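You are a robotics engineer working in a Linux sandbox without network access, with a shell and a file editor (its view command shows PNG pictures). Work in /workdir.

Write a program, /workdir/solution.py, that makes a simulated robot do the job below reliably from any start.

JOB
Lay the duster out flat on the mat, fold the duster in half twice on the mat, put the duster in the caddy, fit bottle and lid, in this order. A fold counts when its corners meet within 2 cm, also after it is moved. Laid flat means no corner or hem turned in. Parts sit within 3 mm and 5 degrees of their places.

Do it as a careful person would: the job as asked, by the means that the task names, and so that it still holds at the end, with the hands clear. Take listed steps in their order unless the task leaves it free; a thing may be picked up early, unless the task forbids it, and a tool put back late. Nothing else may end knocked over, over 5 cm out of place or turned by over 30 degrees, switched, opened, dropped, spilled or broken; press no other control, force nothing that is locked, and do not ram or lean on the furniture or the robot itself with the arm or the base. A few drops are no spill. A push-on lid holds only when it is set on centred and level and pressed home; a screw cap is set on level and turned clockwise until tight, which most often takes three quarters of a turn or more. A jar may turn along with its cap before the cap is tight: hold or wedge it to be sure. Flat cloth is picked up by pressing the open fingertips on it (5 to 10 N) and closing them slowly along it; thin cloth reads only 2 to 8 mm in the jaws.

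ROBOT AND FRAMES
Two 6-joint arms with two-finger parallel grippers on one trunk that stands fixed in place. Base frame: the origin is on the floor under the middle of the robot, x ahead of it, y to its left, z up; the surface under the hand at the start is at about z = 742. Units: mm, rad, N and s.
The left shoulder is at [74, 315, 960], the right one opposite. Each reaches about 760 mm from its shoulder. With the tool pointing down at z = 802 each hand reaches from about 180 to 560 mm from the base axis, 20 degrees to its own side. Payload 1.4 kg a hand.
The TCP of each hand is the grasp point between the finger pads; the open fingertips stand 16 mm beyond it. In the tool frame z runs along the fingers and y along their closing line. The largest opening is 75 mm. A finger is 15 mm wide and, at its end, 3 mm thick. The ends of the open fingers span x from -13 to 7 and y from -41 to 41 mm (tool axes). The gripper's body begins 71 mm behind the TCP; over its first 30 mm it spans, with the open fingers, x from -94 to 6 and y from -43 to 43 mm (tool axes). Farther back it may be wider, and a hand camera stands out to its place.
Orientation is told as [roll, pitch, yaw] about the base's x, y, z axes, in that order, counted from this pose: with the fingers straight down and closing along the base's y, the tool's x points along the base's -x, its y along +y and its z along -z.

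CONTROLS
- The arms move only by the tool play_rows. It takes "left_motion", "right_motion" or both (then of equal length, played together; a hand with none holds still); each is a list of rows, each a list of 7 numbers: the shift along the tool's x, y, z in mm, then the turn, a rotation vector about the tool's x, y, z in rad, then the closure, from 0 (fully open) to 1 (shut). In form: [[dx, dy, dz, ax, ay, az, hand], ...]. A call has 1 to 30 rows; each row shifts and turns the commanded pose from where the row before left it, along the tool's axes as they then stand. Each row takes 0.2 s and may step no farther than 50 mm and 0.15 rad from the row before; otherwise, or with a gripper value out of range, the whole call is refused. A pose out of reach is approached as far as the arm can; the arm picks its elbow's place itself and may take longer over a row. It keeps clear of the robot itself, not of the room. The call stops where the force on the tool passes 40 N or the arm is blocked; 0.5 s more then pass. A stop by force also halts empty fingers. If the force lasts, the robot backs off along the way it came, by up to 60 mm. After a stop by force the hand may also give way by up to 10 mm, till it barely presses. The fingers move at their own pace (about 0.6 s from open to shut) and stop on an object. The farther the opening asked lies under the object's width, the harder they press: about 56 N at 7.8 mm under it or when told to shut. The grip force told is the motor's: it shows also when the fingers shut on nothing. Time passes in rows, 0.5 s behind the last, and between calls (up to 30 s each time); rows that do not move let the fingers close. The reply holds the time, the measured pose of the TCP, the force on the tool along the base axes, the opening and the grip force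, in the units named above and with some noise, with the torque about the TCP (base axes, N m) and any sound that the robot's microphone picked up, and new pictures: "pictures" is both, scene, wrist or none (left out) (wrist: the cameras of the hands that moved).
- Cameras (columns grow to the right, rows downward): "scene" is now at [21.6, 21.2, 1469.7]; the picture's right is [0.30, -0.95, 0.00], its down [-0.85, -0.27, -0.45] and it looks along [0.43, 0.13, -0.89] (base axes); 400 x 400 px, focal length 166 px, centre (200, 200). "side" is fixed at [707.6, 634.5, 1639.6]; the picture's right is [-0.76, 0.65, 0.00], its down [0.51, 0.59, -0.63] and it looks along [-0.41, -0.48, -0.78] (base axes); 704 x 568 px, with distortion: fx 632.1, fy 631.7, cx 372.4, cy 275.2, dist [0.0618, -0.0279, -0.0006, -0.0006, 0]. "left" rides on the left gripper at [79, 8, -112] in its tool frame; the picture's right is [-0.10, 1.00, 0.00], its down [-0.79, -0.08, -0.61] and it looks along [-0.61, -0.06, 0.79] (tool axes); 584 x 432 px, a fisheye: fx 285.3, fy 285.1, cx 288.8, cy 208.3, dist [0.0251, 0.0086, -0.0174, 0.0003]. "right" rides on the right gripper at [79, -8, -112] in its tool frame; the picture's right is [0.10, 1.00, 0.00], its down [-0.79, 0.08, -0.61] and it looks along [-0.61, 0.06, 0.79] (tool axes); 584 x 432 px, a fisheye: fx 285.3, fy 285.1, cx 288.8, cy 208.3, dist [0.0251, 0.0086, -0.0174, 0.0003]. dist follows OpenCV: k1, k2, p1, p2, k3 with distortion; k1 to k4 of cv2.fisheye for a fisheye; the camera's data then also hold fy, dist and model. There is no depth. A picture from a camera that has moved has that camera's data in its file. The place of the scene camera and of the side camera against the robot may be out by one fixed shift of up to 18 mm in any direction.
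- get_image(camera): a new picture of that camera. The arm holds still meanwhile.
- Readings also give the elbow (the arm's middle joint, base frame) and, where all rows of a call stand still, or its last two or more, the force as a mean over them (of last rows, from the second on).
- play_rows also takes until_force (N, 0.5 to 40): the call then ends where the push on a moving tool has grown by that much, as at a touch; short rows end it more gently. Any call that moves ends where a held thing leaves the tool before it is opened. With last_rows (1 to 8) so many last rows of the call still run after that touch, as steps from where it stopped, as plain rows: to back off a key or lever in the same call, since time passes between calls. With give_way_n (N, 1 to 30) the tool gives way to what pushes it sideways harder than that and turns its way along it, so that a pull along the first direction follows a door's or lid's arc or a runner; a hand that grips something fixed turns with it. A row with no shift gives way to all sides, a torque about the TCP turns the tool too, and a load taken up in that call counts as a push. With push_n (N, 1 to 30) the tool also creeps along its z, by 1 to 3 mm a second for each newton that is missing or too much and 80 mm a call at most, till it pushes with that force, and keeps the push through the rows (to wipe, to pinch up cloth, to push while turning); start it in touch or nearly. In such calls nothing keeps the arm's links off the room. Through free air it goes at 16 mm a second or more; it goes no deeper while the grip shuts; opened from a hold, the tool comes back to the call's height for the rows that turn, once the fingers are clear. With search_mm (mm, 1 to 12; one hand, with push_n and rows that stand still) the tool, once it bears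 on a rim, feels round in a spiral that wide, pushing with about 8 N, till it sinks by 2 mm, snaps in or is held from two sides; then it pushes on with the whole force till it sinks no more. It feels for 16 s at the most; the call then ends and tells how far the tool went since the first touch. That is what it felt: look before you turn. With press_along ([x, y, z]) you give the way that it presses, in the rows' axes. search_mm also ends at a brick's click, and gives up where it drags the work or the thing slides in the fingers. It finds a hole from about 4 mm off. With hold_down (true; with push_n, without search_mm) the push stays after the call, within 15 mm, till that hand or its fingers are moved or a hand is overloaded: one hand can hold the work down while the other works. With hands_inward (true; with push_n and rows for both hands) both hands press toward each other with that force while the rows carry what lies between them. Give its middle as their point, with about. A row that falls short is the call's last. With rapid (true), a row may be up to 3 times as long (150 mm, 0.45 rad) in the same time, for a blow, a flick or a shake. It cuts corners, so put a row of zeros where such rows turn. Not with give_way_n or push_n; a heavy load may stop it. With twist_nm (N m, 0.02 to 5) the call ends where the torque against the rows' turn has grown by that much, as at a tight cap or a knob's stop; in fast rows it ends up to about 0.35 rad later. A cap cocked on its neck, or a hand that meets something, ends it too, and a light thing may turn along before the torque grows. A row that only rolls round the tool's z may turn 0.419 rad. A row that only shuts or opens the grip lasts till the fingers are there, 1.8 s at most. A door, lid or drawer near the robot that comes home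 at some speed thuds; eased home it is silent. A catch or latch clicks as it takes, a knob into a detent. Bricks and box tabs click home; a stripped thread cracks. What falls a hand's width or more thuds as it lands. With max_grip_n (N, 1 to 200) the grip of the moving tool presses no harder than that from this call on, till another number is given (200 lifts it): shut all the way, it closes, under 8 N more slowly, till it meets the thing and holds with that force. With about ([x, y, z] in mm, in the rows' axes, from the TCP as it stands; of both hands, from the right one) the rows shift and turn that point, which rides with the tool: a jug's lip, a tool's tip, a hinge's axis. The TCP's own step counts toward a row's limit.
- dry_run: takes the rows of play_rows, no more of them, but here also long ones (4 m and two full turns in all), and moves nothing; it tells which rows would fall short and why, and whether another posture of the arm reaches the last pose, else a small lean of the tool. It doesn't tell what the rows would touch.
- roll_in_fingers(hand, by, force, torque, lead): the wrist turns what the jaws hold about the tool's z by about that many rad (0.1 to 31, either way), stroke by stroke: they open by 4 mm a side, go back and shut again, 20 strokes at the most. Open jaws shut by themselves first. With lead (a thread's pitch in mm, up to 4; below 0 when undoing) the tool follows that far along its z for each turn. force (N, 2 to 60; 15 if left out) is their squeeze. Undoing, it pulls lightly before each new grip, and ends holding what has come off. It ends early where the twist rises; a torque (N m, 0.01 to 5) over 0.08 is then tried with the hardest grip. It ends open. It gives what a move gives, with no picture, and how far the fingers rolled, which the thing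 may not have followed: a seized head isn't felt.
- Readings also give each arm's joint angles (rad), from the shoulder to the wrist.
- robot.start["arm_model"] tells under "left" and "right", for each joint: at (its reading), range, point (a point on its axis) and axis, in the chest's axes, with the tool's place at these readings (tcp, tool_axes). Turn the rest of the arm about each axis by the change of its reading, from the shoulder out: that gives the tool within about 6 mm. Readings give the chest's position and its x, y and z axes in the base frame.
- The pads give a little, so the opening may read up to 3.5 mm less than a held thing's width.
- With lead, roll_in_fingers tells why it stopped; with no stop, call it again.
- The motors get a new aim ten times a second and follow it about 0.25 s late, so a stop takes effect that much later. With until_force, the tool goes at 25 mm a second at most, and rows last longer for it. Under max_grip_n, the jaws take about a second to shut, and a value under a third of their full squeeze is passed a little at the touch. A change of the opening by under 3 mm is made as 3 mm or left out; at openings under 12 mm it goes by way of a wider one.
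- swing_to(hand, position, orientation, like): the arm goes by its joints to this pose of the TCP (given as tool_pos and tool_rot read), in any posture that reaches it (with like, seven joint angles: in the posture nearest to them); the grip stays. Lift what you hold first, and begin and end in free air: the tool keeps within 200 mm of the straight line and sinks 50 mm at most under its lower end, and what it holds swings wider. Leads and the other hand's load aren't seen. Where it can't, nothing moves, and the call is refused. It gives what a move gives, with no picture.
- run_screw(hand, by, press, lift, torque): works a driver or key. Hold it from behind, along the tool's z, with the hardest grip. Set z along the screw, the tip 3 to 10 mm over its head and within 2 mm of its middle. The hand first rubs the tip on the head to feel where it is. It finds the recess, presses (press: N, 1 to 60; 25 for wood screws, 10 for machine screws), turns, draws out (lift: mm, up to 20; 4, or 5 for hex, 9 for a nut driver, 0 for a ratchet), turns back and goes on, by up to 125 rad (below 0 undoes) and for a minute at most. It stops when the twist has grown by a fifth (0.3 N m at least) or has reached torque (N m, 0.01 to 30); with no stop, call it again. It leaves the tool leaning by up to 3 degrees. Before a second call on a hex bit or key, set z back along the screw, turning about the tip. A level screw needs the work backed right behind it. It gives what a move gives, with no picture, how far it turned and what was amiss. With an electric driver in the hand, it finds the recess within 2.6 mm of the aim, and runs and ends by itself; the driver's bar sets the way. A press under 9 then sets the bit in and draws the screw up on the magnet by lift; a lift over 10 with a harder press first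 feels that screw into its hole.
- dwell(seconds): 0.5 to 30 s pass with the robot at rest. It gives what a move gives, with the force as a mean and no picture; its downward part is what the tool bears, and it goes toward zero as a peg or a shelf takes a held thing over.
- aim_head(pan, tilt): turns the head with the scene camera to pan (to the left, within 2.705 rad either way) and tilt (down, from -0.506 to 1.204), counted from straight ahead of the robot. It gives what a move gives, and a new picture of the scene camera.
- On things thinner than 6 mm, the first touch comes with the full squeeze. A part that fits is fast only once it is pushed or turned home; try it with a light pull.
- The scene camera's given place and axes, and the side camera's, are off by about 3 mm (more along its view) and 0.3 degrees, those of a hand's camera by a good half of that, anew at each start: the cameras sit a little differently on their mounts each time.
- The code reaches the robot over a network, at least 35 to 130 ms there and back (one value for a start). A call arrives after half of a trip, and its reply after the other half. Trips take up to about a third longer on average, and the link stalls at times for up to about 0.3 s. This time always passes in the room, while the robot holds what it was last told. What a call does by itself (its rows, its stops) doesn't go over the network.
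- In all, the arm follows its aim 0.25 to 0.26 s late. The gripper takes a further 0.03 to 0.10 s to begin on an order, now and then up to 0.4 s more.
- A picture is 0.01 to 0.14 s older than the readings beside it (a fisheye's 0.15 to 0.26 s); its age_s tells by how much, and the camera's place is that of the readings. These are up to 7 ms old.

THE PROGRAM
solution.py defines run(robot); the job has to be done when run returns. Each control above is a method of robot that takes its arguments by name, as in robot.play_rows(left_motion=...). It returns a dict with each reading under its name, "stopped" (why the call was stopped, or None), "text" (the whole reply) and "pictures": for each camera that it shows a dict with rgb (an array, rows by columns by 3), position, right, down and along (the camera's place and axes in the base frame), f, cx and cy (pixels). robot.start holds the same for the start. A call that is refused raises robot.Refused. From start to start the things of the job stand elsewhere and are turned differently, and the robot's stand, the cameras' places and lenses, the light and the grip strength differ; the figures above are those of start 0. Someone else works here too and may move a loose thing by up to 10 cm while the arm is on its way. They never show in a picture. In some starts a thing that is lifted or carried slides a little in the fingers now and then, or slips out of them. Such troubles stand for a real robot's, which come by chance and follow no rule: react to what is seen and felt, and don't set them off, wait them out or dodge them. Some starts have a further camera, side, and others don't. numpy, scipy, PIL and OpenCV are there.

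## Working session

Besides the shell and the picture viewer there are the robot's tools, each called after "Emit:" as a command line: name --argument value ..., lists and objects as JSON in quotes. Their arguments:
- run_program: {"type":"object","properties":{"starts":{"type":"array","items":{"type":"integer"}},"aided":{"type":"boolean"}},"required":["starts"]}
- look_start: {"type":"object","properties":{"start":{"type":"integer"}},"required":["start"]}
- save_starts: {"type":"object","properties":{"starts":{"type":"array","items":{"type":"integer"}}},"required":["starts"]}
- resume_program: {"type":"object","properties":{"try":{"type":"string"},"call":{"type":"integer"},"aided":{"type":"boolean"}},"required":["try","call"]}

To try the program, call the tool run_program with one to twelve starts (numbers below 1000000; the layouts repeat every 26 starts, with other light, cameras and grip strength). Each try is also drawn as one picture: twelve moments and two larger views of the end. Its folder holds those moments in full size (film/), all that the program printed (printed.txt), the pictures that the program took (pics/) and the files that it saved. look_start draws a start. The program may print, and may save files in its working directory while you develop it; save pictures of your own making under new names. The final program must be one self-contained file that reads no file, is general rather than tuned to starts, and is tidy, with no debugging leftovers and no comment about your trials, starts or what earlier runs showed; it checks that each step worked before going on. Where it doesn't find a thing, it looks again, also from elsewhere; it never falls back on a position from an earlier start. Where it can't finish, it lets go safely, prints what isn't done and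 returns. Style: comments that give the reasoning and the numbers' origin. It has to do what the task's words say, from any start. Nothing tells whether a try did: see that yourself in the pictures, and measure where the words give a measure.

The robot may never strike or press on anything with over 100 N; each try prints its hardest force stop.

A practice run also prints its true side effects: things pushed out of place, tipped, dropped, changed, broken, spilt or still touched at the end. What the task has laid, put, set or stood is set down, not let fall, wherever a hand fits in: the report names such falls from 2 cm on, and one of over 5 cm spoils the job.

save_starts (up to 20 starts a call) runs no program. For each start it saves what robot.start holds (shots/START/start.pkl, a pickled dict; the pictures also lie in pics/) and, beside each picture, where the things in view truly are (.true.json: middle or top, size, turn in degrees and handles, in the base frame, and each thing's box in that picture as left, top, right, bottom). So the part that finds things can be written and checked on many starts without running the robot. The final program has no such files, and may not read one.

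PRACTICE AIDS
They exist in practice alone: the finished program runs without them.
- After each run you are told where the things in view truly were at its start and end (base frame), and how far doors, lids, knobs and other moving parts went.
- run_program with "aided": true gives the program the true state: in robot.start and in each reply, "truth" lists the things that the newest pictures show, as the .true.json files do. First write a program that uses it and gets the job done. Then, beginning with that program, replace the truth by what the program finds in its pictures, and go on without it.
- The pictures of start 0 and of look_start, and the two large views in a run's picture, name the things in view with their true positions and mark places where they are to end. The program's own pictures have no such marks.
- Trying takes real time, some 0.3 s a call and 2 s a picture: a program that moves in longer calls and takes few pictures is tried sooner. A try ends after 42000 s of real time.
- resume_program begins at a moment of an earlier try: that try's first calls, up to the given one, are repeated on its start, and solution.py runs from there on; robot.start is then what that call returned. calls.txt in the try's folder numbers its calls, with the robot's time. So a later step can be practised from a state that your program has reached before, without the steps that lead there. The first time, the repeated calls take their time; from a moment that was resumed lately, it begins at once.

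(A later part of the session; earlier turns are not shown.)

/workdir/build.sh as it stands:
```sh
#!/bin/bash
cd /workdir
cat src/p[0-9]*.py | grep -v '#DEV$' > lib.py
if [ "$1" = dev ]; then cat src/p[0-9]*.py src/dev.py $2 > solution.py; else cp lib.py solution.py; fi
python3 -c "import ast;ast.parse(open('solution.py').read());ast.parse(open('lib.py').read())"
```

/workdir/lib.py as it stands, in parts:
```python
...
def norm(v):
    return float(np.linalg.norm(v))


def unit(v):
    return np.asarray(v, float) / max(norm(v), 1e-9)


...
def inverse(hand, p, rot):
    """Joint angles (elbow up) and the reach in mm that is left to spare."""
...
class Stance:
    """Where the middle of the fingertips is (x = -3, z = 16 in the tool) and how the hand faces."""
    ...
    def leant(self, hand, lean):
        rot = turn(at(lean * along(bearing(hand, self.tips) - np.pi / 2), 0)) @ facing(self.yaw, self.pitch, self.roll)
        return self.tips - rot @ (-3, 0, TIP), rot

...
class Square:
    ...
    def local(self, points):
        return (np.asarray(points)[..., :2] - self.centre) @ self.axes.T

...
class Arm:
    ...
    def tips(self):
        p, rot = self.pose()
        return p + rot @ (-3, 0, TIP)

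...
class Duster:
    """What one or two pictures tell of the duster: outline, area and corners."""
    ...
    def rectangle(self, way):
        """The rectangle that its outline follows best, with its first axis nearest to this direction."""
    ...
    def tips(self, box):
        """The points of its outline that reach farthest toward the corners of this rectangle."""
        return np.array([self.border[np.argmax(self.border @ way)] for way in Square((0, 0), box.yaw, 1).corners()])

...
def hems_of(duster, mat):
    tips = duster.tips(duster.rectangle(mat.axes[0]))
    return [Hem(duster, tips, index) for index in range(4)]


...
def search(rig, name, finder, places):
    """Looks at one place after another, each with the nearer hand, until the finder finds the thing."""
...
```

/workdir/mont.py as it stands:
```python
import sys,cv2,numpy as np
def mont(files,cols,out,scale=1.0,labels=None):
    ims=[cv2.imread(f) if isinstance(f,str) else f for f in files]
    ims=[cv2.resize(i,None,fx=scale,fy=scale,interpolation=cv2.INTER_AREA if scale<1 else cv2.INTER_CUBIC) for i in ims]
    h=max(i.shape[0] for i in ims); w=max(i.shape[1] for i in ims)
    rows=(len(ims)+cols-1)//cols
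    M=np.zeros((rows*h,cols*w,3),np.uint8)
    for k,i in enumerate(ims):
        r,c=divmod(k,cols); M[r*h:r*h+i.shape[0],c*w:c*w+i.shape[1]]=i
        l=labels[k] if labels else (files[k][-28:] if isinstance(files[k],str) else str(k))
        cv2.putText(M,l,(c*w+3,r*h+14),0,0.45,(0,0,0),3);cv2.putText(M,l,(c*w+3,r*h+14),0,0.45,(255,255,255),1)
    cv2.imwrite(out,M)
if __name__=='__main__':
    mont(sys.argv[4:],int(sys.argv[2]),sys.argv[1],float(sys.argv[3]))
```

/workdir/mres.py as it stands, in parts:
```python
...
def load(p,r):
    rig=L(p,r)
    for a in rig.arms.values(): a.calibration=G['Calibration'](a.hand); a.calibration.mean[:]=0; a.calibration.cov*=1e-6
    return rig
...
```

```bash
cd /workdir; sed -n 1,95p src/p01_geometry.py; python3 - <<'E'
import pickle,glob,numpy as np
for f in sorted(glob.glob('runs/047_start*/state_1_*.pkl')):
    o,_=pickle.load(open(f,'rb'))
    print(f[5:16],[np.round(o[2]['arms'][h][2]['calibration'][2]['mean'][3:6],3).tolist() for h in ('left','right')])
s=pickle.load(open('shots/0/start.pkl','rb')); print(s['arm_model']['right'])
E
```

```text
import re
from itertools import permutations, product

import cv2
import numpy as np
from scipy import ndimage
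from scipy.optimize import least_squares, lsq_linear
from scipy.spatial.transform import Rotation

# ----------------------------------------------------------------------------
# Geometry and kinematics (mm, rad)
# ----------------------------------------------------------------------------

MAT_Z = 742.0       # top of the mat, from the task
TABLE_Z = 740.0     # the mat is 2 mm thick
MAT_HALF = 210.0    # the mat is 420 mm square
TIP = 16.0          # the fingertips stand this far beyond the TCP
OPENING = 75.0
UP = np.array([0.0, 0.0, 1.0])
FINGERS_DOWN = np.diag([-1.0, 1.0, -1.0])   # tool axes at roll = pitch = yaw = 0
SIDE = {"left": 1, "right": -1}
OTHER = {"left": "right", "right": "left"}

# Joint ranges of robot.start["arm_model"] (its third joint is locked and left
# out), less a margin for the friction lead that is added to every command.
JOINT_MIN = np.array([-2.50, -1.45, 0.60, -1.49, 0.10, -2.00])   # the elbow is straight at 0.24
JOINT_MAX = np.array([2.50, 2.00, 2.95, 1.49, 3.04, 2.00])
SPARE, MARGIN = 14.0, 0.07      # of reach and of each joint's range, as the true arm differs by some mm and degrees


class Failed(Exception):
    """A step cannot be finished; the text says why."""


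class Knocked(Failed):
    """The robot stopped a move because the arm met something or lost its load."""


def turn(vector):
    return cv2.Rodrigues(np.array(vector, float))[0]


def turn_vector(matrix):
    return Rotation.from_matrix(matrix).as_rotvec()


def norm(v):
    return float(np.linalg.norm(v))


def unit(v):
    return np.asarray(v, float) / max(norm(v), 1e-9)


def heading(v):
    return float(np.arctan2(v[1], v[0]))


def along(angle):
    return np.array([np.cos(angle), np.sin(angle)])


def left_of(v):
    return np.array([-v[1], v[0]])


def wrap(angle, period=2 * np.pi):
    return (angle + period / 2) % period - period / 2


def at(xy, z):
    return np.array([xy[0], xy[1], z], float)


def ramp(value, bad, good):
    """0 at `bad` and beyond, 1 at `good` and beyond."""
    return np.clip((value - bad) / (good - bad), 0, 1)


def cross2(a, b):
    return a[..., 0] * b[..., 1] - a[..., 1] * b[..., 0]


def arm_base(hand):
    """Where the first joint's upright axis passes the shoulder's height."""
    return np.array([60.0, 300.0 * SIDE[hand], 960.0])


def forward(hand, q):
    """TCP, tool axes, and a point and the axis of each joint.

    The link lengths are the distances between the axes in arm_model."""
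    s = SIDE[hand]
    links = [((0, 0, 0), (0, 0, -s), q[0]),
             ((20, 0, 0), (0, 1, 0), q[1]),
047_start62 [[-0.048, -0.027, 0.017], [-0.029, 0.006, -0.018]]
047_start63 [[-0.037, -0.0, 0.013], [-0.007, 0.035, 0.015]]
047_start64 [[-0.049, -0.039, -0.033], [-0.007, -0.005, 0.008]]
047_start64 [[-0.048, -0.039, -0.034], [-0.01, -0.005, 0.008]]
047_start65 [[0.075, -0.012, -0.013], [0.046, -0.01, 0.001]]
047_start66 [[-0.006, 0.048, 0.06], [0.047, 0.035, -0.048]]
047_start67 [[-0.028, -0.008, 0.04], [-0.056, 0.031, 0.001]]
047_start67 [[-0.025, -0.008, 0.041], [-0.056, 0.03, -0.0]]
047_start69 [[0.01, 0.006, 0.101], [0.035, 0.037, 0.055]]
047_start69 [[0.01, 0.007, 0.101], [0.037, 0.037, 0.055]]
047_start70 [[0.017, -0.004, -0.061], [0.043, -0.0, -0.033]]
047_start72 [[0.003, 0.001, -0.04], [-0.001, 0.008, 0.002]]
047_start73 [[0.018, 0.013, -0.063], [0.005, 0.017, -0.008]]
047_start73 [[0.019, 0.013, -0.063], [0.004, 0.017, -0.008]]
{'at': [0.8306, 0.41085, 0.0, 1.34443, 1.38073, 1.57341, 0.81734], 'range': [[-2.58309, 3.01942], [-1.53589, 2.05949], [0.0, 0.0], [0.03491, 3.05433], [-1.53589, 1.53589], [0.03491, 3.10669], [-2.05949, 2.05949]], 'point': [[60.0, -300.0, -40.9], [73.5, -285.2, 0.0], [73.5, -285.2, 0.0], [144.6, -207.4, 242.0], [314.5, -21.4, 256.1], [341.4, 8.0, 182.3], [315.0, -21.0, 146.8]], 'axis': [[0.0, 0.0, 1.0], [-0.7383, 0.6745, 0.0], [0.0, 0.0, 0.0], [-0.7383, 0.6745, 0.0], [-0.7383, 0.6745, 0.0], [-0.6745, -0.7383, -0.0056], [0.0057, 0.0024, -1.0]], 'slides': [False, False, False, False, False, False, False], 'tcp': [271.7, -21.3, 15.5], 'tool_axes': [[-0.9999, -0.0132, -0.0058], [-0.0132, 0.9999, 0.0023], [0.0057, 0.0024, -1.0]]}
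```

```bash
cd /workdir; ./build.sh; cat > t80.py <<'E'
from lib import *
for x in (400,440,490):
  for y in (-200,-150,-100,-50,0,20):
    out=[]
    for pitch in (0,-0.2,-0.35,-0.5,-0.65,0.3):
        best=None
        for yaw in np.arange(-1.0,-2.2,-0.01):
            s=Stance((x,y,742),yaw,pitch); p=s.leant('right',0); q,left=inverse('right',*p)
            if abs(q[5])<=1.905: best=(yaw+np.pi/2,left,q[4],q[3])
        out.append('%5.2f(%3d)'%best[:2] if best else '   -  ')
    print(x,y,*out)
E
python3 t80.py
```

```text
400 -200 -0.15(194) -0.24(216) -0.30(233) -0.35(249) -0.38(260)  0.01(167)
400 -150 -0.02(177) -0.10(199) -0.16(216) -0.20(230) -0.23(241)  0.14(150)
400 -100  0.10(155)  0.02(176) -0.03(193) -0.06(206) -0.09(217)  0.25(128)
400 -50  0.21(127)  0.14(148)  0.09(164)  0.06(177)  0.04(187)  0.35(100)
400 0  0.31( 95)  0.24(116)  0.20(131)  0.17(144)  0.15(154)  0.44( 69)
400 20  0.34( 82)  0.28(102)  0.24(117)  0.21(130)  0.19(141)  0.47( 56)
440 -200 -0.17(156) -0.25(177) -0.30(193) -0.34(208) -0.37(219) -0.02(129)
440 -150 -0.05(140) -0.13(162) -0.17(177) -0.21(192) -0.23(201)  0.09(113)
440 -100  0.06(120) -0.01(141) -0.05(156) -0.09(170) -0.11(180)  0.20( 93)
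440 -50  0.17( 94)  0.10(115)  0.06(130)  0.03(143)  0.01(153)  0.30( 68)
440 0  0.26( 65)  0.19( 86)  0.16(100)  0.13(113)  0.11(123)  0.38( 38)
440 20  0.29( 52)  0.23( 72)  0.19( 88)  0.17(100)  0.15(110)  0.41( 26)
490 -200 -0.19(107) -0.26(128) -0.30(143) -0.33(157) -0.35(166) -0.06( 81)
490 -150 -0.08( 94) -0.15(114) -0.19(130) -0.22(143) -0.24(153)  0.05( 67)
490 -100  0.02( 75) -0.04( 95) -0.08(110) -0.11(124) -0.12(132)  0.15( 48)
490 -50  0.12( 51)  0.06( 72)  0.02( 87)  0.00( 99) -0.02(109)  0.24( 25)
490 0  0.21( 24)  0.15( 44)  0.11( 60)  0.09( 72)  0.08( 81)  0.32( -1)
490 20  0.24( 13)  0.18( 33)  0.15( 47)  0.13( 59)  0.11( 70)  0.35(-12)
```

```bash
cd /workdir; grep "FOLD\|FAILED\|VERDICT" runs/047_start*/dev.txt | sed 's/runs.047_start//; s/.dev.txt//; s/at \[[^]]*\] yaw [^ ]*//' | cut -c1-175
```

```text
62:[240 536s] FOLD size [141.2 301.4]  stray -5.36 4.33 spread 0.48 gaps [ 11.  297.4  16.4 293.  305.5 285.2] top 761.00 open 0.50
62:[270 592s] FOLD size [154.2 144.6]  stray -7.97 4.98 spread 0.26 gaps [33.2 19.7 15.7 27.2 15.4 15.6] top 766.00 open 0.27
62:[294 635s] FOLD size [148.9 145.6]  stray -6.47 11.34 spread 0.25 gaps [35.5 34.  21.4 20.3  5.  21.7] top 780.00 open 0.25
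62:[294 635s] VERDICT seen True true 35.47
63:[259 554s] FOLD size [147.8 299.5]  stray -18.88 4.42 spread 0.49 gaps [296.4   7.3 286.6  17.  297.  286.3] top 767.00 open 0.49
63:[291 608s] FOLD size [148.1 147.2]  stray -4.52 3.39 spread 0.25 gaps [13.7  2.8 14.9 20.2 11.4 14.4] top 762.00 open 0.26
63:[318 648s] FOLD size [181.9 152.9]  stray -33.27 17.68 spread 0.31 gaps [164.8   8.9 149.5  19.1 162.9 152.1] top 818.00 open 0.28
63:[318 648s] VERDICT seen False true 164.78
63:[357 742s] FAILED the duster is no longer where it was
64:[121 258s] FOLD size [139.7 298.9]  stray -35.48 8.15 spread 0.44 gaps [294.4  12.1 292.6  11.  303.4 283.7] top 770.00 open 0.45
64:[123 263s] FAILED the first fold is not neat
64:[190 409s] FOLD size [144.1 295. ]  stray -21.96 4.91 spread 0.46 gaps [294.8  15.3 293.7   6.2 299.4 289.3] top 770.00 open 0.47
64:[192 414s] FAILED the first fold is not neat
65:[53 120s] FAILED left hand out of reach, approached as far as the arm can
65:[219 491s] FAILED left hand out of reach, approached as far as the arm can
65:[220 492s] FAILED retreat right hand out of reach, approached as far as the arm can
65:[221 493s] FAILED retreat right hand out of reach, approached as far as the arm can
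65:[292 646s] FOLD size [147.4 299.5]  stray -7.99 2.35 spread 0.50 gaps [294.    7.  297.1   4.1 300.6 290.5] top 765.00 open 0.51
65:[318 694s] FAILED right hand out of reach, approached as far as the arm can
66:[119 262s] FOLD size [147.2 297.8]  stray -5.13 7.22 spread 0.50 gaps [292.6  11.  294.   11.2 284.  302.6] top 766.00 open 0.50
66:[149 318s] FOLD size [160.1 149.3]  stray -13.30 8.58 spread 0.27 gaps [46.3 27.3 13.7 19.9 26.6 26.5] top 778.00 open 0.27
66:[176 361s] FOLD size [151.3 163.4]  stray -20.10 17.38 spread 0.28 gaps [37.5 13.1 41.5 18.  25.8 53.8] top 781.00 open 0.28
66:[176 361s] VERDICT seen False true 53.77
67:[127 281s] FOLD size [140.1 297.8]  stray -28.97 6.09 spread 0.44 gaps [283.   31.6 294.2  18.1 311.5 265.4] top 770.00 open 0.47
67:[129 286s] FAILED the first fold is not neat
67:[404 883s] FOLD size [146.5 294.8]  stray -15.69 2.83 spread 0.48 gaps [291.8  12.4 290.    6.2 295.7 286.2] top 765.00 open 0.48
67:[436 937s] FOLD size [147.  146.1]  stray -11.61 13.79 spread 0.25 gaps [147.2 165.9  37.1   7.1  30.4 141.7] top 781.00 open 0.26
68:[149 354s] FAILED left hand out of reach, approached as far as the arm can
68:[150 355s] FAILED retreat right hand out of reach, approached as far as the arm can
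68:[151 356s] FAILED retreat right hand out of reach, approached as far as the arm can
68:[153 359s] FAILED retreat left hand out of reach, approached as far as the arm can
68:[155 361s] FAILED retreat left hand out of reach, approached as far as the arm can
68:[399 936s] FAILED left hand out of reach, approached as far as the arm can
68:[400 937s] FAILED retreat right hand out of reach, approached as far as the arm can
68:[401 938s] FAILED retreat right hand out of reach, approached as far as the arm can
68:[403 941s] FAILED retreat left hand out of reach, approached as far as the arm can
68:[405 943s] FAILED retreat left hand out of reach, approached as far as the arm can
69:[177 397s] FOLD size [146.7 302.2]  stray -7.99 6.29 spread 0.50 gaps [290.1  23.  297.9   9.3 303.9 284.6] top 769.00 open 0.51
69:[203 439s] FAILED right hand out of reach, approached as far as the arm can
69:[395 873s] FOLD size [140.8 307.2]  stray -15.08 22.46 spread 0.50 gaps [296.1  40.5 269.1  26.4 289.  275.8] top 763.00 open 0.48
69:[397 878s] FAILED the first fold is not neat
70:[124 262s] FOLD size [147.7 298.1]  stray -7.26 2.94 spread 0.50 gaps [293.1  15.7 282.8  25.1 302.7 272.9] top 766.00 open 0.51
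70:[153 317s] FOLD size [151.  149.4]  stray -3.69 2.07 spread 0.26 gaps [11.9 19.8 18.7 26.7 24.1 20.3] top 760.00 open 0.27
70:[180 357s] FOLD size [188.7 154.5]  stray -40.87 21.51 spread 0.32 gaps [141.5  10.4 141.3  24.2 148.2 135.1] top 816.00 open 0.30
70:[180 357s] VERDICT seen False true 148.20
71:[193 440s] FAILED right hand out of reach, approached as far as the arm can
72:[129 294s] FAILED right hand out of reach, approached as far as the arm can
72:[170 371s] FOLD size [144.8 297.4]  stray -10.31 2.53 spread 0.49 gaps [ 14.5 286.5   6.7 290.1 295.6 280.8] top 762.00 open 0.50
72:[202 432s] FOLD size [158.3 146.3]  stray -11.93 5.47 spread 0.27 gaps [12.1 32.4 20.8  5.7 24.7 12.7] top 767.00 open 0.27
72:[230 472s] FOLD size [142.  162.6]  stray -14.88 15.54 spread 0.26 gaps [12.6 22.6 18.1 15.2 20.5 18.9] top 781.00 open 0.25
72:[230 472s] VERDICT seen True true 22.56
73:[215 449s] FOLD size [137.5 304.5]  stray -23.49 8.41 spread 0.45 gaps [293.    8.5 295.7  19.7 299.6 288.7] top 767.00 open 0.47
73:[217 459s] FAILED the first fold is not neat
73:[367 796s] FAILED right hand out of reach, approached as far as the arm can
73:[421 901s] FOLD size [147.1 296.5]  stray -9.72 3.04 spread 0.49 gaps [294.6   4.6 293.8   4.1 296.3 292. ] top 767.00 open 0.50
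```

```bash
cd /workdir; cat ld.py ed.py mock.py | cut -c1-220; cat pv.py | cut -c1-200
```

```text
import pickle,glob,cv2,numpy as np
from lib import *
from mont import mont
def load(run,s,i):
    d=glob.glob(f'runs/{run}_start{s}')[0]
    if i<0: i+=len(glob.glob(d+'/views/*.png'))
    im=cv2.imread(f'{d}/views/{i:03d}.png')
    if im is None: return None
    dd,label,tr,calls,mat=pickle.load(open(f'{d}/views/{i:03d}.pkl','rb'))
    v=object.__new__(View); v.__dict__.update(dd); v.rgb=im[:,:,::-1].copy()
    v.smooth=cv2.GaussianBlur(v.rgb.astype(np.float32),(0,0),0.7); v.share=v.smooth/(v.smooth.sum(2,keepdims=True)+20)
    if hasattr(v,'covered'): v.covered=np.unpackbits(v.covered).reshape(v.rgb.shape[:2])>0
    v.label=label; v.mat=Square(mat['centre'],mat['yaw'],mat['half']) if mat else None; v.truth={}
    for t in tr or []: v.truth[t['name']+('T' if 'top' in t else '')]=t
    if 'matT' in v.truth and mat:
        v.off=at(v.mat.centre-np.array(v.truth['matT']['top'][:2]),0); v.C=np.array(v.truth['duster']['own_corners'])+v.off
    return v
def ortho(v,c,half=200,res=1.0,z=744):
    g=np.arange(half,-half,-res); X,Y=np.meshgrid(c[0]+g,c[1]+g,indexing='ij')
    uv=v.project(np.c_[X.ravel(),Y.ravel(),np.full(X.size,z)]).reshape(*X.shape,2).astype(np.float32)
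    return cv2.remap(v.rgb[:,:,::-1].copy(),uv[...,0],uv[...,1],cv2.INTER_CUBIC), lambda p:(int(round((c[1]+half-p[1])/res)),int(round((c[0]+half-p[0])/res)))
def shown(v,half=200,res=1.0,c=None):
    im,px=ortho(v,np.array(v.truth['duster']['centre'])[:2]+v.off[:2] if c is None else c,half,res)
    im=cv2.convertScaleAbs(im,alpha=min(2.5,200/np.percentile(im[...,2],97)))
    if hasattr(v,'C'):
      for k,p in enumerate(v.C):
        q=v.on_plane(v.project(p),744)[0]; cv2.circle(im,px(q),int(7/res),(0,0,255) if p[2]<752 else (255,0,255),1)
    return im,px
def cover(v):
    if not hasattr(v,'covered'):
        uv=np.stack(np.meshgrid(np.arange(584),np.arange(432)),-1); v.covered=behind_gripper(uv,v.width)
    return v
def sub(path, old, new, n=1):
    s=open(path).read(); assert s.count(old)>=1,(path,old); assert n==0 or s.count(old)==n,(path,old,s.count(old)); open(path,'w').write(s.replace(old,new))
def between(path,a,b,new):
    s=open(path).read(); i=s.index(a); j=s.index(b,i) if b else len(s); open(path,'w').write(s[:i]+new+s[j:])
import glob
P={int(f[5:7]):f for f in glob.glob('src/p[0-9]*.py')}
"""Kinematic stand-in for smoke tests: python3 mock.py START"""
import sys,os,pickle,json,glob,runpy,numpy as np,cv2
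from scipy.spatial.transform import Rotation
import lib
from lib import *
class Refused(Exception): pass
class Mock:
    Refused=Refused
    def __init__(s,n):
        s.start=pickle.load(open(f'/workdir/shots/{n}/start.pkl','rb')); s.t=0; s.T={}; s.start['pictures'].pop('side',None)
        for f in glob.glob(f'/workdir/shots/{n}/pics/*.true.json'):
            j=json.load(open(f)); j=j if isinstance(j,list) else [v for v in j.values() if isinstance(v,list)][0]
            for t in j: s.T[t['name']+('T' if 'top' in t else '')]=t
        s.start['truth']=list(s.T.values()); s.mat=Square(s.T['matT']['top'],0,210)
        s.pose={h:(np.array(s.start[h+'_tool_pos']),Rotation.from_euler('xyz',s.start[h+'_tool_rot']).as_matrix()@FINGERS_DOWN) for h in SIDE}
        s.w={h:75. for h in SIDE}; s.held={h:False for h in SIDE}; s.scene=s.start['pictures']['scene']; s.k=0
        c=np.array(s.T['duster']['centre'][:2]); w=s.mat.nearest((430,0),165)
        s.shapes=[c+np.array([(-60,-60),(10,-110),(60,-30),(50,70),(-10,100),(-60,40)]),
                  w+np.array([(150,-150),(150,150),(-20,60),(-150,-150)]), w+np.array([(147,-147),(147,147),(-125,135),(-105,0),(-125,-135)]),
                  w+np.array([(147,-147),(147,147),(-147,147),(-147,-147)]), w+np.array([(0,-150),(0,150),(-150,150),(-150,-150)]),w+np.array([(0,-150),(0,0),(-150,0),(-150,-150)]),w+np.array([(0,0),(0,1),(1,0)])]
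        s.poly=s.shapes[0]; s.part={}; s.was={}; s.open={h:True for h in SIDE}
    def reply(s,**k):
        if s.k>=3:
            if not hasattr(s,'own') or s.k==3: s.own=np.c_[s.shapes[3],[744]*4]
            o=s.own.copy()
            for h in SIDE:
                if s.held[h]:
                    near=np.linalg.norm(s.own[:,:2]-s.at[h][:2],axis=1)<70; o[near]+=s.pose[h][0]-s.at[h]
            s.T['duster']['own_corners']=o.tolist()
        r=dict(t=s.t,stopped=None,text='',pictures={},truth=list(s.T.values()))
        for h in SIDE:
            p,R=s.pose[h]; r[h+'_tool_pos']=p.tolist(); r[h+'_tool_rot']=Rotation.from_matrix(R@FINGERS_DOWN).as_euler('xyz').tolist(); r[h+'_width']=s.w[h]; r[h+'_force']=[0,0,0]; r[h+'_finger_force']=0.; r[h+'_joint an
        if all(s.held.values()) and s.pose['left'][0][2]>1000:
            d=s.pose['left'][0]-s.pose['right'][0]; over=max(norm(d)-275,0)/2
            for h in SIDE: r[h+'_tool_pos']=(s.pose[h][0]-SIDE[h]*unit(d)*over).tolist()
        r.update(k); return r
    def play_rows(s,**k):
        for h in SIDE:
            rows=k.get(h+'_motion')
            if not rows: continue
            assert len(rows)<=30
            for r in rows:
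                m=3 if k.get('rapid') else 1
                assert norm(r[:3])<=50*m and norm(r[3:6])<=.15*m and 0<=r[6]<=1,r
                p,R=s.pose[h]; s.pose[h]=p+R@r[:3],R@turn(r[3:6]); w=75*(1-r[6])
                if norm((s.pose[h][0]-p)[:2])>9 and s.held[h] and 775<p[2]: s.dir=unit((s.pose[h][0]-p)[:2])
                if w<2.5 and s.w[h]>2.6 and p[2]<790 and s.open[h]: s.held[h]=True; s.__dict__.setdefault('at',{})[h]=p.copy(); s.high=0
                if w<1 and not any(s.held.values()) and p[2]<765 and s.k==2 and not s.open[h] and s.t>s.__dict__.setdefault('ti',s.t)+20: s.k=3; s.poly=s.shapes[3]
                s.open[h]=w>2.5
                if w>9 and s.held[h]:
                    s.held[h]=False
                    if not any(s.held.values()) and (s.k<4 or (s.k==4 and s.high>950) or (s.k==5 and s.mat.outside(p)>0)):
                        s.k=min(s.k+1,len(s.shapes)-1); s.poly=s.shapes[s.k]
                        if s.k in (4,5):
                            a,b=s.was['left'],s.was['right']; u=unit(a-b); v=left_of(u)*np.sign(left_of(u)@s.dir); c=(a+b)/2; L=147 if s.k==4 else 74
                            s.poly=np.array([c+u*L+v*22,c-u*L+v*22,c-u*L-v*125,c+u*L-v*125]); print('laid',c,v,s.dir)
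                            s.own=np.c_[s.poly[[3,2,2,3]] if s.k==4 else s.poly[[1]*4],[744]*4]
                            if s.k==5: s.poly=s.mat.nearest((390,0),100)+np.array([(-72,-72),(72,-72),(72,72),(-72,72)]); s.own=np.c_[s.poly[[0]*4],[744]*4]
                        if s.k==6: s.poly=np.array(s.T['caddyT']['top'][:2])+np.array([(-70,-70),(70,-70),(70,70),(-70,70)])
                if s.held[h]: s.was[h]=s.pose[h][0][:2]; s.high=max(s.high,s.pose[h][0][2])
                s.w[h]=max(w,(w+1.6+3*(s.k>=4))*s.held[h])
                for n,hz,ww in (('polish bottle',16,31),('caddy lid',17,32)):
                    c=np.array(s.T[n]['centre'])+hz*UP
                    if w<ww and (s.part.get(h)==n or norm(c-s.pose[h][0])<14):
                        s.part[h]=n; s.w[h]=ww; s.held[h]=False; s.T[n]['centre']=(s.pose[h][0]-hz*UP).tolist()
                    elif s.part.get(h)==n: s.part[h]=None; s.T[n]['centre'][2]=742+(52 if hz==16 else 20)
            n=len(rows)
        s.t+=.2*n+.6
        if sum(s.held.values())==1 and s.k==0 and s.t>0:
            h=[h for h in SIDE if s.held[h]][0]; p=s.pose[h][0][:2]; d=unit(s.mat.centre+(0,0)-p); e=np.array([-d[1],d[0]])
            if abs(s.mat.local(p)[1])>170: s.poly=np.array([p,p+d*260+e*75,p+d*390,p+d*290-e*50])
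        return s.reply()
    def render(s,pic,hand=None):
        pic=dict(pic); v=View(pic); H,W=v.rgb.shape[:2]; uv=np.stack(np.meshgrid(np.arange(W),np.arange(H)),-1)
        P=v.on_plane(uv.reshape(-1,2),742); im=np.full((H*W,3),(150,155,160),np.float32)
        o=s.mat.outside(P); a=np.clip(.5-o/1.5,0,1)[:,None]; im=im*(1-a)+a*np.array((50,90,150))
        m=np.zeros((2400,2400),np.uint8); cv2.fillPoly(m,[np.round((s.poly+(0,600))*2).astype(np.int32)[:,::-1].copy()],1)
        P=v.on_plane(uv.reshape(-1,2),744); I=np.clip(np.round((P[:,:2]+(0,600))*2),0,2399).astype(int); im[m[I[:,0],I[:,1]]>0]=(200,180,40)
        im=im.reshape(H,W,3)
        if hand: im[behind_gripper(uv,s.w[hand])]=40
        pic['rgb']=im.astype(np.uint8); return pic
    def get_image(s,camera):
        if camera=='side': raise Refused()
        if camera=='scene': return s.reply(pictures={'scene':s.render(s.scene)})
        pic=dict(s.start['pictures'][camera]); off,M=hand_camera(camera); p,R=s.pose[camera]; A=R@M
        pic.update(position=p+R@off,right=A[:,0],down=A[:,1],along=A[:,2])
        return s.reply(pictures={camera:s.render(pic,camera)})
    def swing_to(s,hand,position,orientation,like=None):
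        s.pose[hand]=np.array(position),Rotation.from_euler('xyz',orientation).as_matrix()@FINGERS_DOWN; s.t+=1; return s.reply()
    def dwell(s,seconds): s.t+=seconds; return s.reply()
    def aim_head(s,pan,tilt):
        A=turn(pan*UP)@turn([0,tilt,0])@np.array([[0,0,1],[-1,0,0],[0,-1,0]]); s.scene=dict(s.scene,right=A[:,0],down=A[:,1],along=A[:,2]); s.t+=1
        return s.get_image('scene')
if __name__=='__main__':
    n=int(sys.argv[1]); d=f'/tmp/mock_start{n}'; os.system(f'rm -rf {d}; mkdir {d}'); m=Mock(n); os.chdir(d)
    G={'__name__':'sol'}; exec(compile(open('/workdir/solution.py').read(),'/workdir/solution.py','exec'),G)
    def fake(n,hz):
        def f(view,*a,**k):
            t=m.T[n]; return at(t['centre'],741 if t['centre'][2]<800 else t['centre'][2]-hz), turn(np.radians(t['yaw'])*UP)
        return f
    for P,n,hz in ((G['Lid'],'caddy lid',20),(G['Bottle'],'polish bottle',52)):
        P.find=P.find_near=staticmethod(fake(n,hz)); P.is_home=staticmethod(lambda *a:True); P.caddy_under=staticmethod(lambda v,p,c:c)
    G['find_caddy']=lambda *a:G['Square'](m.T['caddyT']['top'],np.radians(m.T['caddyT']['yaw']+90),96.3)
    G["DEV"]["mock"]=1; G["run"](m); print(sys.argv[1],'ended',m.t)
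import sys,glob,re
from ld import *
# pv.py run cols s,s regex : views whose label matches, cropped about the duster
run,cols,starts,pat=sys.argv[1],int(sys.argv[2]),sys.argv[3].split(','),sys.argv[4]
after=sys.argv[5] if len(sys.argv)>5 else None; N=int(sys.argv[6]) if len(sys.argv)>6 else 99; SZ=int(sys.argv[7]) if len(sys.argv)>7 else 300
ims=[];labs=[]
for s in starts:
    s,_,occ=s.partition(':'); occ=int(occ or 0); on=after is None; n=0
    for l in open(f'runs/{run}_start{s}/dev.txt'):
        if not on and re.search(after,l): on=occ==0; occ-=1
        m=re.search(r'\] view (\d+) (\S+) (\w*)',l)
        if not(on and m and re.search(pat,m[2]+' '+m[3])) or n>=N: continue
        n+=1; i=int(m[1]); v=load(run,s,i); uv=v.project(v.C)
        c=v.project(np.array(v.truth['duster']['centre'])+v.off)[0]
        H=int(v.focal[0]*175/norm(np.array(v.truth['duster']['centre'])+v.off-v.p)); H=min(H,200)
        if 'side' not in v.label and 'scene' not in v.label: c=np.clip(c,(H,H),(584-H,432-H))
        k=SZ/2/H; im=cv2.resize(cv2.getRectSubPix(v.rgb[:,:,::-1].copy(),(2*H,2*H),tuple(map(float,c))),None,fx=k,fy=k,interpolation=cv2.INTER_CUBIC); uv=(uv-c+H)*k
        im=cv2.resize(im,(SZ,SZ))
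        for j,p in enumerate(uv): cv2.putText(im,str(j),tuple(int(np.clip(x,-99,999))+d for x,d in zip(p,(-4,4))),0,.4,(0,0,255),1)
        ims.append(im); labs.append(f'{s} {i} {v.label} {getattr(v,"hand","")}')
    while len(ims)%cols and N<99: ims.append(np.zeros((SZ,SZ,3),np.uint8)); labs.append('')
mont(ims,cols,'v/a.png',1.0,labs)
```

```bash
cd /workdir; cat > f4.py <<'E'
import sys,glob,re
from ld import *
for d in sorted(glob.glob(f'runs/{sys.argv[1]}_start*')):
    s=d.split('start')[1]; vs=[]
    for l in open(d+'/dev.txt'):
        m=re.search(r'\] view (\d+) (\S+) (\w*)',l)
        if m and m[2]=='look_at': vs.append(int(m[1]))
        if '] plan ' in l:
            V=[load(sys.argv[1],s,i) for i in vs[-2:]]; du=Duster(V,V[0].mat.centre); box=du.rectangle((1,0)); tips=du.tips(box); C=V[1].C
            out=''
            T=[]
            for t in tips:
                c=C[np.argmin(np.linalg.norm(C[:,:2]-t,axis=1))]; k=min(du.corners,key=lambda k:norm(k.tip[:2]-t)); T.append(c)
                out+=' | e(%3d %3d) k(%3d %3d) z %2d/%2d'%(*(t-c[:2]),*(k.tip-c)[:2],k.tip[2]-742,c[2]-742)
            T=np.array(T)
            def shear(t):
                loc=box.local(t); o={(int(np.sign(a)),int(np.sign(b))):p[:2] for (a,b),p in zip(loc,t)}
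                u=unit(o[1,1]+o[-1,1]-o[1,-1]-o[-1,-1]); return (o[1,1]+o[1,-1]-o[-1,1]-o[-1,-1])@u/2
            print(s,out,'lack',[int(h.lack) for h in hems_of(du,V[0].mat)],'sh %.0f/%.0f'%(shear(tips),shear(T)))
E
python3 f4.py 047
```

```text
62  | e(  1   1) k(  1   1) z  4/ 6 | e( -3   2) k( -3   2) z  2/ 1 | e( -1  -3) k( -2  -3) z  3/ 1 | e(  4   0) k(  3  -1) z  0/ 1 lack [4, 5, 9, 0] sh -7/-9
63  | e(  3   5) k(  1   2) z  0/ 1 | e(  3   0) k( -4   0) z 17/18 | e( -1  -5) k( -4  -3) z  6/ 1 | e(  2   0) k(  2   0) z  3/ 1 lack [5, 13, 11, 6] sh -2/7
64  | e(  2   2) k(  3   1) z  1/ 1 | e( -3   2) k( -2   1) z  1/ 1 | e(  0   0) k( -5  -4) z 11/ 3 | e(  2  -1) k(  3  -1) z  3/ 2 lack [5, 5, 3, 2] sh -2/-4
64  | e(  2   2) k(  1   2) z  1/ 1 | e( -5   3) k( -2   2) z  0/ 1 | e( -3  -1) k( -3   0) z  1/ 1 | e(  4  -1) k(  3  -1) z  2/ 1 lack [4, 5, 6, 1] sh 2/-0
65  | e(  3   3) k(  3   1) z  1/ 1 | e( -3   1) k( -4   3) z  5/ 1 | e( -2  -1) k( -1  -1) z  1/ 1 | e(  2  -2) k(  2  -2) z  1/ 1 lack [7, 3, 5, 5] sh 1/2
65  | e(  3   4) k(  2   3) z  1/ 1 | e( -4   1) k( -4   1) z  2/ 1 | e( -2  -1) k( -1  -1) z  1/ 1 | e(  3  -1) k(  3   0) z  1/ 1 lack [4, 11, 6, 3] sh 4/4
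66  | e(  0   4) k(  0   5) z  0/ 1 | e(  2   1) k( -4   2) z 11/ 9 | e( -2  -3) k( -2  -3) z  2/ 1 | e(  3  -1) k(  5   0) z  2/ 1 lack [4, 6, 6, 6] sh -9/-7
67  | e(  2  -6) k(  8 -11) z  5/ 1 | e( -2   2) k( -3   2) z  2/ 1 | e( -3  -1) k( -1  -2) z  1/ 1 | e(  3  -1) k(  3  -1) z  3/ 2 lack [13, 3, 5, 12] sh -12/-16
67  | e(  5   3) k(  3   1) z  0/ 1 | e(  2   0) k( -2   1) z  8/10 | e(  0  -2) k(  3  -3) z -2/ 1 | e(  3  -2) k(  4  -1) z  1/ 1 lack [4, 7, 8, 10] sh -12/-8
68  | e(  2   0) k(  2   0) z  3/ 5 | e(  4  -4) k(  4  -4) z  2/10 | e(  0  -1) k( -3   0) z  5/ 4 | e(  2  -3) k(  2  -2) z  0/ 1 lack [4, 3, 2, 6] sh 7/10
68  | e(  1   1) k(  4   0) z  4/ 1 | e(  0   3) k( -2   2) z  6/ 3 | e(  7   1) k(  8   0) z  4/11 | e( -3  -4) k(  0  -4) z  7/12 lack [5, 16, 5, 10] sh -11/-16
69  | e(  1   3) k(  1   2) z  0/ 1 | e(  0   2) k( -3   1) z  6/ 5 | e(  5   1) k(  0   0) z 12/16 | e(  3  -1) k(  2  -1) z  1/ 1 lack [1, 4, 5, 1] sh -3/-8
69  | e(  0   1) k(  0   2) z  7/ 9 | e( -1   1) k( -1   1) z  3/ 3 | e(  1   6) k(  0   9) z  2/17 | e(  3   0) k(  1   0) z  0/ 1 lack [4, 3, 7, 3] sh 0/-7
70  | e(  3   2) k(  2   1) z  0/ 1 | e(  4  -5) k(  4  -6) z  2/14 | e( -3  -2) k( -2  -2) z  1/ 1 | e(  2  -2) k(  2   0) z  0/ 1 lack [0, 4, 8, 5] sh 6/15
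72  | e(  2   2) k(  2   1) z  1/ 1 | e( -2   2) k( -3   2) z  4/ 1 | e(  0  -3) k( -1  -2) z 10/13 | e(  2   0) k(  3  -1) z  7/ 5 lack [4, 8, 8, 9] sh -2/-2
73  | e(  2   2) k(  2   1) z  2/ 3 | e(  6   2) k( -1   1) z 10/12 | e( -2  -3) k(  0  -2) z  0/ 1 | e(  2   0) k(  2   0) z  2/ 1 lack [3, 6, 9, 5] sh -0/6
73  | e(  1   2) k(  1   2) z  2/ 1 | e( -3   2) k( -1   3) z  0/ 1 | e(  0  -2) k( -5  -6) z  8/ 3 | e(  4   2) k(  3   0) z 16/18 lack [5, 3, 7, 5] sh 10/9
```

```bash
cd /workdir; cat > f5.py <<'E'
import sys,glob,re,numpy as np
for d in sorted(glob.glob(f'runs/{sys.argv[1]}_start*')):
    last=None; pend=None; rows=[]
    for l in open(d+'/dev.txt'):
        m=re.search(r'\] view \d+ (\S+).*(\[\[.*\]\])',l)
        if m: last=np.array(eval(m[2]),float)
        if 'ROUND' in l:
            if pend:
                C0,ends,txt=pend; ids=[int(np.argmin(np.linalg.norm(C0[:,:2]-e,axis=1))) for e in ends]; o=[i for i in range(4) if i not in ids]
                side=lambda C:[int(295-np.linalg.norm(C[i,:2]-C[(i+1)%4,:2])) for i in range(4)]
                print(d[-2:],l.split(']')[0].split()[1],txt,'ironed z',(C0[ids,2]-742).astype(int),'->',(last[ids,2]-742).astype(int),'others',(C0[o,2]-742).astype(int),'->',(last[o,2]-742).astype(int),'lack',side(C0),'->',side(last))
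            pend=None
        if '] IRON' in l and 'cost inf' not in l:
            e=re.findall(r'\[([-\d. ]+)\]',l.split('IRON')[1]); pend=last,[np.array(x.split(),float) for x in e[:2]],'x%d,%d'%(float(e[0].split()[0]),float(e[1].split()[0]))
E
python3 f5.py 047 | cut -c1-150
```

```text
62 405s x598,572 ironed z [1 1] -> [1 1] others [8 1] -> [7 1] lack [16, 4, 20, 8] -> [0, 7, 6, 7]
62 427s x602,322 ironed z [1 1] -> [1 1] others [1 7] -> [1 4] lack [0, 7, 6, 7] -> [3, 0, 1, 5]
62 490s x302,301 ironed z [1 2] -> [1 6] others [1 1] -> [1 1] lack [4, 22, 10, 0] -> [0, -2, 3, 0]
63 393s x367,319 ironed z [1 1] -> [ 1 -1] others [ 1 19] -> [ 1 19] lack [41, 61, 11, 9] -> [10, 58, 11, 4]
63 413s x602,581 ironed z [19  1] -> [15  1] others [-1  1] -> [1 1] lack [10, 58, 11, 4] -> [5, 24, 8, 2]
63 434s x343,632 ironed z [ 1 15] -> [ 1 16] others [1 1] -> [1 1] lack [5, 24, 8, 2] -> [3, 13, 6, 4]
63 498s x336,345 ironed z [1 1] -> [1 1] others [ 1 16] -> [ 1 16] lack [15, 8, 5, 24] -> [-2, 5, 5, 18]
63 519s x340,613 ironed z [ 1 16] -> [ 1 18] others [1 1] -> [1 1] lack [-2, 5, 5, 18] -> [0, 6, 8, 5]
64 198s x312,313 ironed z [1 1] -> [2 1] others [1 9] -> [1 9] lack [3, 24, 9, 30] -> [-2, 3, 9, 10]
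64 217s x578,577 ironed z [1 9] -> [1 3] others [2 1] -> [2 1] lack [-2, 3, 9, 10] -> [-2, -1, 1, 0]
64 342s x588,594 ironed z [1 1] -> [1 1] others [1 1] -> [1 1] lack [-2, 7, 55, 1] -> [1, 5, 0, -1]
64 365s x330,613 ironed z [1 1] -> [1 1] others [1 1] -> [1 1] lack [1, 5, 0, -1] -> [-3, -3, 0, -1]
64 624s x343,331 ironed z [1 1] -> [1 1] others [1 2] -> [1 1] lack [33, 94, 69, 41] -> [1, 95, 36, 50]
64 646s x570,572 ironed z [1 1] -> [1 1] others [1 1] -> [1 1] lack [1, 95, 36, 50] -> [0, 93, 25, 48]
64 712s x294,302 ironed z [1 1] -> [2 1] others [1 1] -> [1 1] lack [10, 38, 20, 60] -> [0, 37, 19, 28]
64 733s x574,567 ironed z [1 1] -> [1 1] others [1 2] -> [1 4] lack [0, 37, 19, 28] -> [1, 25, 5, 45]
64 802s x565,574 ironed z [1 1] -> [1 1] others [ 1 11] -> [ 1 11] lack [33, 34, 34, 44] -> [0, 24, 9, 47]
64 823s x326,320 ironed z [11  1] -> [5 1] others [1 1] -> [1 1] lack [0, 24, 9, 47] -> [-2, 32, 6, 44]
64 892s x320,297 ironed z [5 1] -> [2 1] others [1 1] -> [1 1] lack [3, 30, 37, 52] -> [-1, 28, 27, 26]
64 914s x572,579 ironed z [1 1] -> [1 1] others [1 2] -> [1 6] lack [-1, 28, 27, 26] -> [-1, 26, 12, 33]
65 376s x295,238 ironed z [ 1 -1] -> [  1 -22] others [1 1] -> [1 1] lack [4, 35, 37, 25] -> [4, 25, 9, 23]
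65 408s x236,484 ironed z [-22   1] -> [-1  1] others [1 1] -> [1 1] lack [4, 25, 9, 23] -> [1, 1, 12, 6]
65 429s x572,292 ironed z [1 1] -> [1 1] others [ 1 -1] -> [ 1 -1] lack [1, 1, 12, 6] -> [-1, 8, 2, -2]
65 451s x518,572 ironed z [1 1] -> [1 1] others [-1  1] -> [1 1] lack [-1, 8, 2, -2] -> [0, 0, 0, 0]
65 579s x575,569 ironed z [1 1] -> [1 1] others [1 1] -> [1 1] lack [32, 8, 0, 10] -> [6, 0, 4, 0]
65 600s x308,315 ironed z [1 1] -> [1 1] others [1 1] -> [1 1] lack [6, 0, 4, 0] -> [8, -3, -2, 0]
65 873s x555,594 ironed z [2 3] -> [2 2] others [9 8] -> [8 7] lack [4, 95, 14, 9] -> [7, 101, 7, 0]
65 897s x365,588 ironed z [7 2] -> [ 9 13] others [8 2] -> [9 1] lack [7, 101, 7, 0] -> [2, 30, 27, 0]
65 922s x642,356 ironed z [1 9] -> [1 8] others [ 9 13] -> [11 17] lack [2, 30, 27, 0] -> [1, 25, 6, 1]
66 196s x268,214 ironed z [1 1] -> [1 1] others [ 1 10] -> [ 1 10] lack [2, 2, 1, 36] -> [3, 1, -1, 24]
66 217s x526,265 ironed z [1 1] -> [1 1] others [10  1] -> [9 1] lack [3, 1, -1, 24] -> [1, 6, 1, 0]
66 873s x255,214 ironed z [1 1] -> [1 1] others [22 13] -> [22 13] lack [41, 15, 31, 36] -> [37, 1, 30, 36]
66 895s x506,250 ironed z [22  1] -> [14  1] others [ 1 13] -> [ 1 13] lack [37, 1, 30, 36] -> [5, 8, 26, 30]
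66 917s x506,543 ironed z [13 14] -> [18 16] others [1 1] -> [2 1] lack [5, 8, 26, 30] -> [5, 6, 15, 25]
66 940s x229,514 ironed z [ 1 18] -> [ 1 18] others [16  2] -> [16  1] lack [5, 6, 15, 25] -> [8, 4, 13, 26]
67 199s x306,308 ironed z [4 1] -> [3 1] others [1 1] -> [1 1] lack [32, 61, 3, 15] -> [22, 39, 8, -2]
67 218s x285,540 ironed z [1 1] -> [1 1] others [3 1] -> [2 1] lack [22, 39, 8, -2] -> [36, 17, 1, -1]
67 237s x546,584 ironed z [1 1] -> [1 1] others [2 1] -> [2 1] lack [36, 17, 1, -1] -> [17, 6, -1, -1]
67 364s x554,584 ironed z [5 1] -> [3 1] others [3 1] -> [3 1] lack [6, 11, 12, 8] -> [8, 2, 4, -2]
67 435s x338,340 ironed z [1 1] -> [1 1] others [5 1] -> [5 1] lack [45, 37, 0, 45] -> [21, 6, 0, 0]
67 456s x284,564 ironed z [1 5] -> [1 4] others [1 1] -> [2 1] lack [21, 6, 0, 0] -> [18, 1, -1, 0]
67 525s x584,565 ironed z [13  1] -> [9 1] others [2 1] -> [2 0] lack [3, 56, 12, 32] -> [4, 53, 14, 1]
67 548s x412,644 ironed z [0 9] -> [-1  5] others [2 1] -> [1 1] lack [4, 53, 14, 1] -> [1, 5, 20, 0]
67 572s x325,390 ironed z [ 1 -1] -> [2 1] others [5 1] -> [6 1] lack [1, 5, 20, 0] -> [1, 19, 6, 0]
67 634s x294,334 ironed z [1 1] -> [1 2] others [6 1] -> [6 1] lack [24, 37, 4, 5] -> [4, 29, 4, 0]
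67 654s x322,584 ironed z [2 6] -> [1 4] others [1 1] -> [1 1] lack [4, 29, 4, 0] -> [9, 0, 1, 5]
67 737s x583,575 ironed z [13  1] -> [8 1] others [1 1] -> [1 1] lack [5, 32, 41, 19] -> [7, 1, 16, 6]
67 757s x339,339 ironed z [1 1] -> [2 1] others [8 1] -> [7 1] lack [7, 1, 16, 6] -> [0, 0, 15, 0]
67 820s x292,329 ironed z [1 1] -> [1 1] others [8 1] -> [8 1] lack [17, 34, 8, 3] -> [0, 33, 8, 0]
67 841s x327,584 ironed z [1 8] -> [ 1 10] others [1 1] -> [1 1] lack [0, 33, 8, 0] -> [4, 0, 4, 3]
68 265s x284,307 ironed z [1 1] -> [1 1] others [11 10] -> [11 10] lack [10, 12, 51, 12] -> [4, -1, 48, 12]
68 289s x303,555 ironed z [ 1 10] -> [ 5 10] others [11  1] -> [11  1] lack [4, -1, 48, 12] -> [3, 2, 10, 9]
68 310s x584,572 ironed z [10 11] -> [10  4] others [1 5] -> [1 5] lack [3, 2, 10, 9] -> [0, 2, 6, 5]
68 820s x279,285 ironed z [7 1] -> [9 1] others [11  3] -> [11  1] lack [18, 22, 22, 59] -> [21, 33, 35, 6]
68 845s x276,528 ironed z [1 1] -> [1 1] others [ 9 11] -> [10 11] lack [21, 33, 35, 6] -> [33, 18, 5, 22]
68 869s x563,296 ironed z [11 10] -> [11  8] others [1 1] -> [2 1] lack [33, 18, 5, 22] -> [20, 18, 11, 1]
68 892s x569,578 ironed z [ 2 11] -> [ 3 11] others [8 1] -> [12  1] lack [20, 18, 11, 1] -> [16, 14, 2, 4]
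69 327s x280,280 ironed z [1 1] -> [1 1] others [13 18] -> [13 18] lack [10, 16, 8, 5] -> [10, 13, -4, 6]
69 349s x568,563 ironed z [13 18] -> [ 5 16] others [1 1] -> [1 1] lack [10, 13, -4, 6] -> [3, 7, -3, -1]
69 688s x271,287 ironed z [ 1 17] -> [1 8] others [11 21] -> [11 21] lack [14, 50, 19, 24] -> [1, 45, 19, 20]
69 710s x279,528 ironed z [ 8 11] -> [ 6 11] others [ 1 21] -> [ 1 21] lack [1, 45, 19, 20] -> [10, 6, 19, 36]
69 732s x578,562 ironed z [11 21] -> [ 3 20] others [1 6] -> [1 7] lack [10, 6, 19, 36] -> [5, 2, 14, 19]
69 803s x282,285 ironed z [1 8] -> [1 8] others [ 3 20] -> [ 3 20] lack [3, 17, 18, 12] -> [-2, 12, 18, 8]
69 824s x560,567 ironed z [ 3 20] -> [ 3 17] others [1 8] -> [1 9] lack [-2, 12, 18, 8] -> [1, 3, 7, 5]
70 200s x592,577 ironed z [13  1] -> [14  1] others [1 1] -> [1 1] lack [24, 6, 6, 39] -> [9, 3, 6, 1]
70 220s x330,339 ironed z [1 1] -> [1 1] others [ 1 14] -> [ 1 14] lack [9, 3, 6, 1] -> [8, 1, 0, 1]
70 828s x301,249 ironed z [ 1 -1] -> [ 2 -1] others [ 5 14] -> [ 5 14] lack [15, 0, 21, 60] -> [10, 1, 21, 41]
70 850s x537,283 ironed z [14  2] -> [14  2] others [-1  5] -> [1 5] lack [10, 1, 21, 41] -> [6, 1, 17, 4]
70 872s x558,560 ironed z [ 5 14] -> [ 1 15] others [2 1] -> [2 1] lack [6, 1, 17, 4] -> [4, 0, 14, 6]
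70 941s x282,278 ironed z [2 1] -> [2 1] others [ 1 15] -> [ 1 15] lack [17, 22, 16, 8] -> [-2, 18, 16, 5]
71 928s x274,212 ironed z [1 3] -> [1 4] others [3 1] -> [3 1] lack [39, 64, 10, 11] -> [0, 43, 10, 2]
72 278s x230,238 ironed z [2 1] -> [12  1] others [19  1] -> [9 1] lack [29, 19, 2, 73] -> [18, 16, 3, 6]
72 311s x488,214 ironed z [ 9 12] -> [13  4] others [1 1] -> [1 1] lack [18, 16, 3, 6] -> [7, 5, -1, 16]
72 331s x532,512 ironed z [ 1 13] -> [ 1 13] others [4 1] -> [5 1] lack [7, 5, -1, 16] -> [6, 3, 0, 6]
73 260s x530,569 ironed z [5 1] -> [2 1] others [1 2] -> [1 2] lack [4, 7, 1, 45] -> [16, 3, 2, 30]
73 281s x313,568 ironed z [2 2] -> [2 3] others [1 1] -> [1 1] lack [16, 3, 2, 30] -> [20, 12, 0, 23]
73 346s x248,283 ironed z [1 4] -> [1 1] others [12  1] -> [12  1] lack [5, 26, -1, 56] -> [5, 24, 1, 46]
73 367s x272,523 ironed z [ 1 12] -> [ 3 15] others [1 1] -> [1 1] lack [5, 24, 1, 46] -> [4, 19, 7, 10]
73 389s x521,252 ironed z [1 1] -> [1 1] others [15  3] -> [14  2] lack [4, 19, 7, 10] -> [1, 3, 1, 16]
73 409s x536,533 ironed z [14  1] -> [12  1] others [1 2] -> [1 3] lack [1, 3, 1, 16] -> [0, 3, 2, 7]
73 782s x231,238 ironed z [26  1] -> [15  1] others [8 1] -> [8 1] lack [32, 35, 0, 3] -> [0, 37, 2, -1]
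73 821s x482,226 ironed z [ 8 15] -> [ 1 19] others [1 1] -> [1 1] lack [0, 37, 2, -1] -> [17, 4, -2, 3]
73 841s x246,529 ironed z [1 1] -> [1 1] others [19  1] -> [19  2] lack [17, 4, -2, 3] -> [5, 5, -3, 1]
73 860s x536,503 ironed z [1 2] -> [1 3] others [ 1 19] -> [ 1 18] lack [5, 5, -3, 1] -> [5, 2, -2, 0]
```

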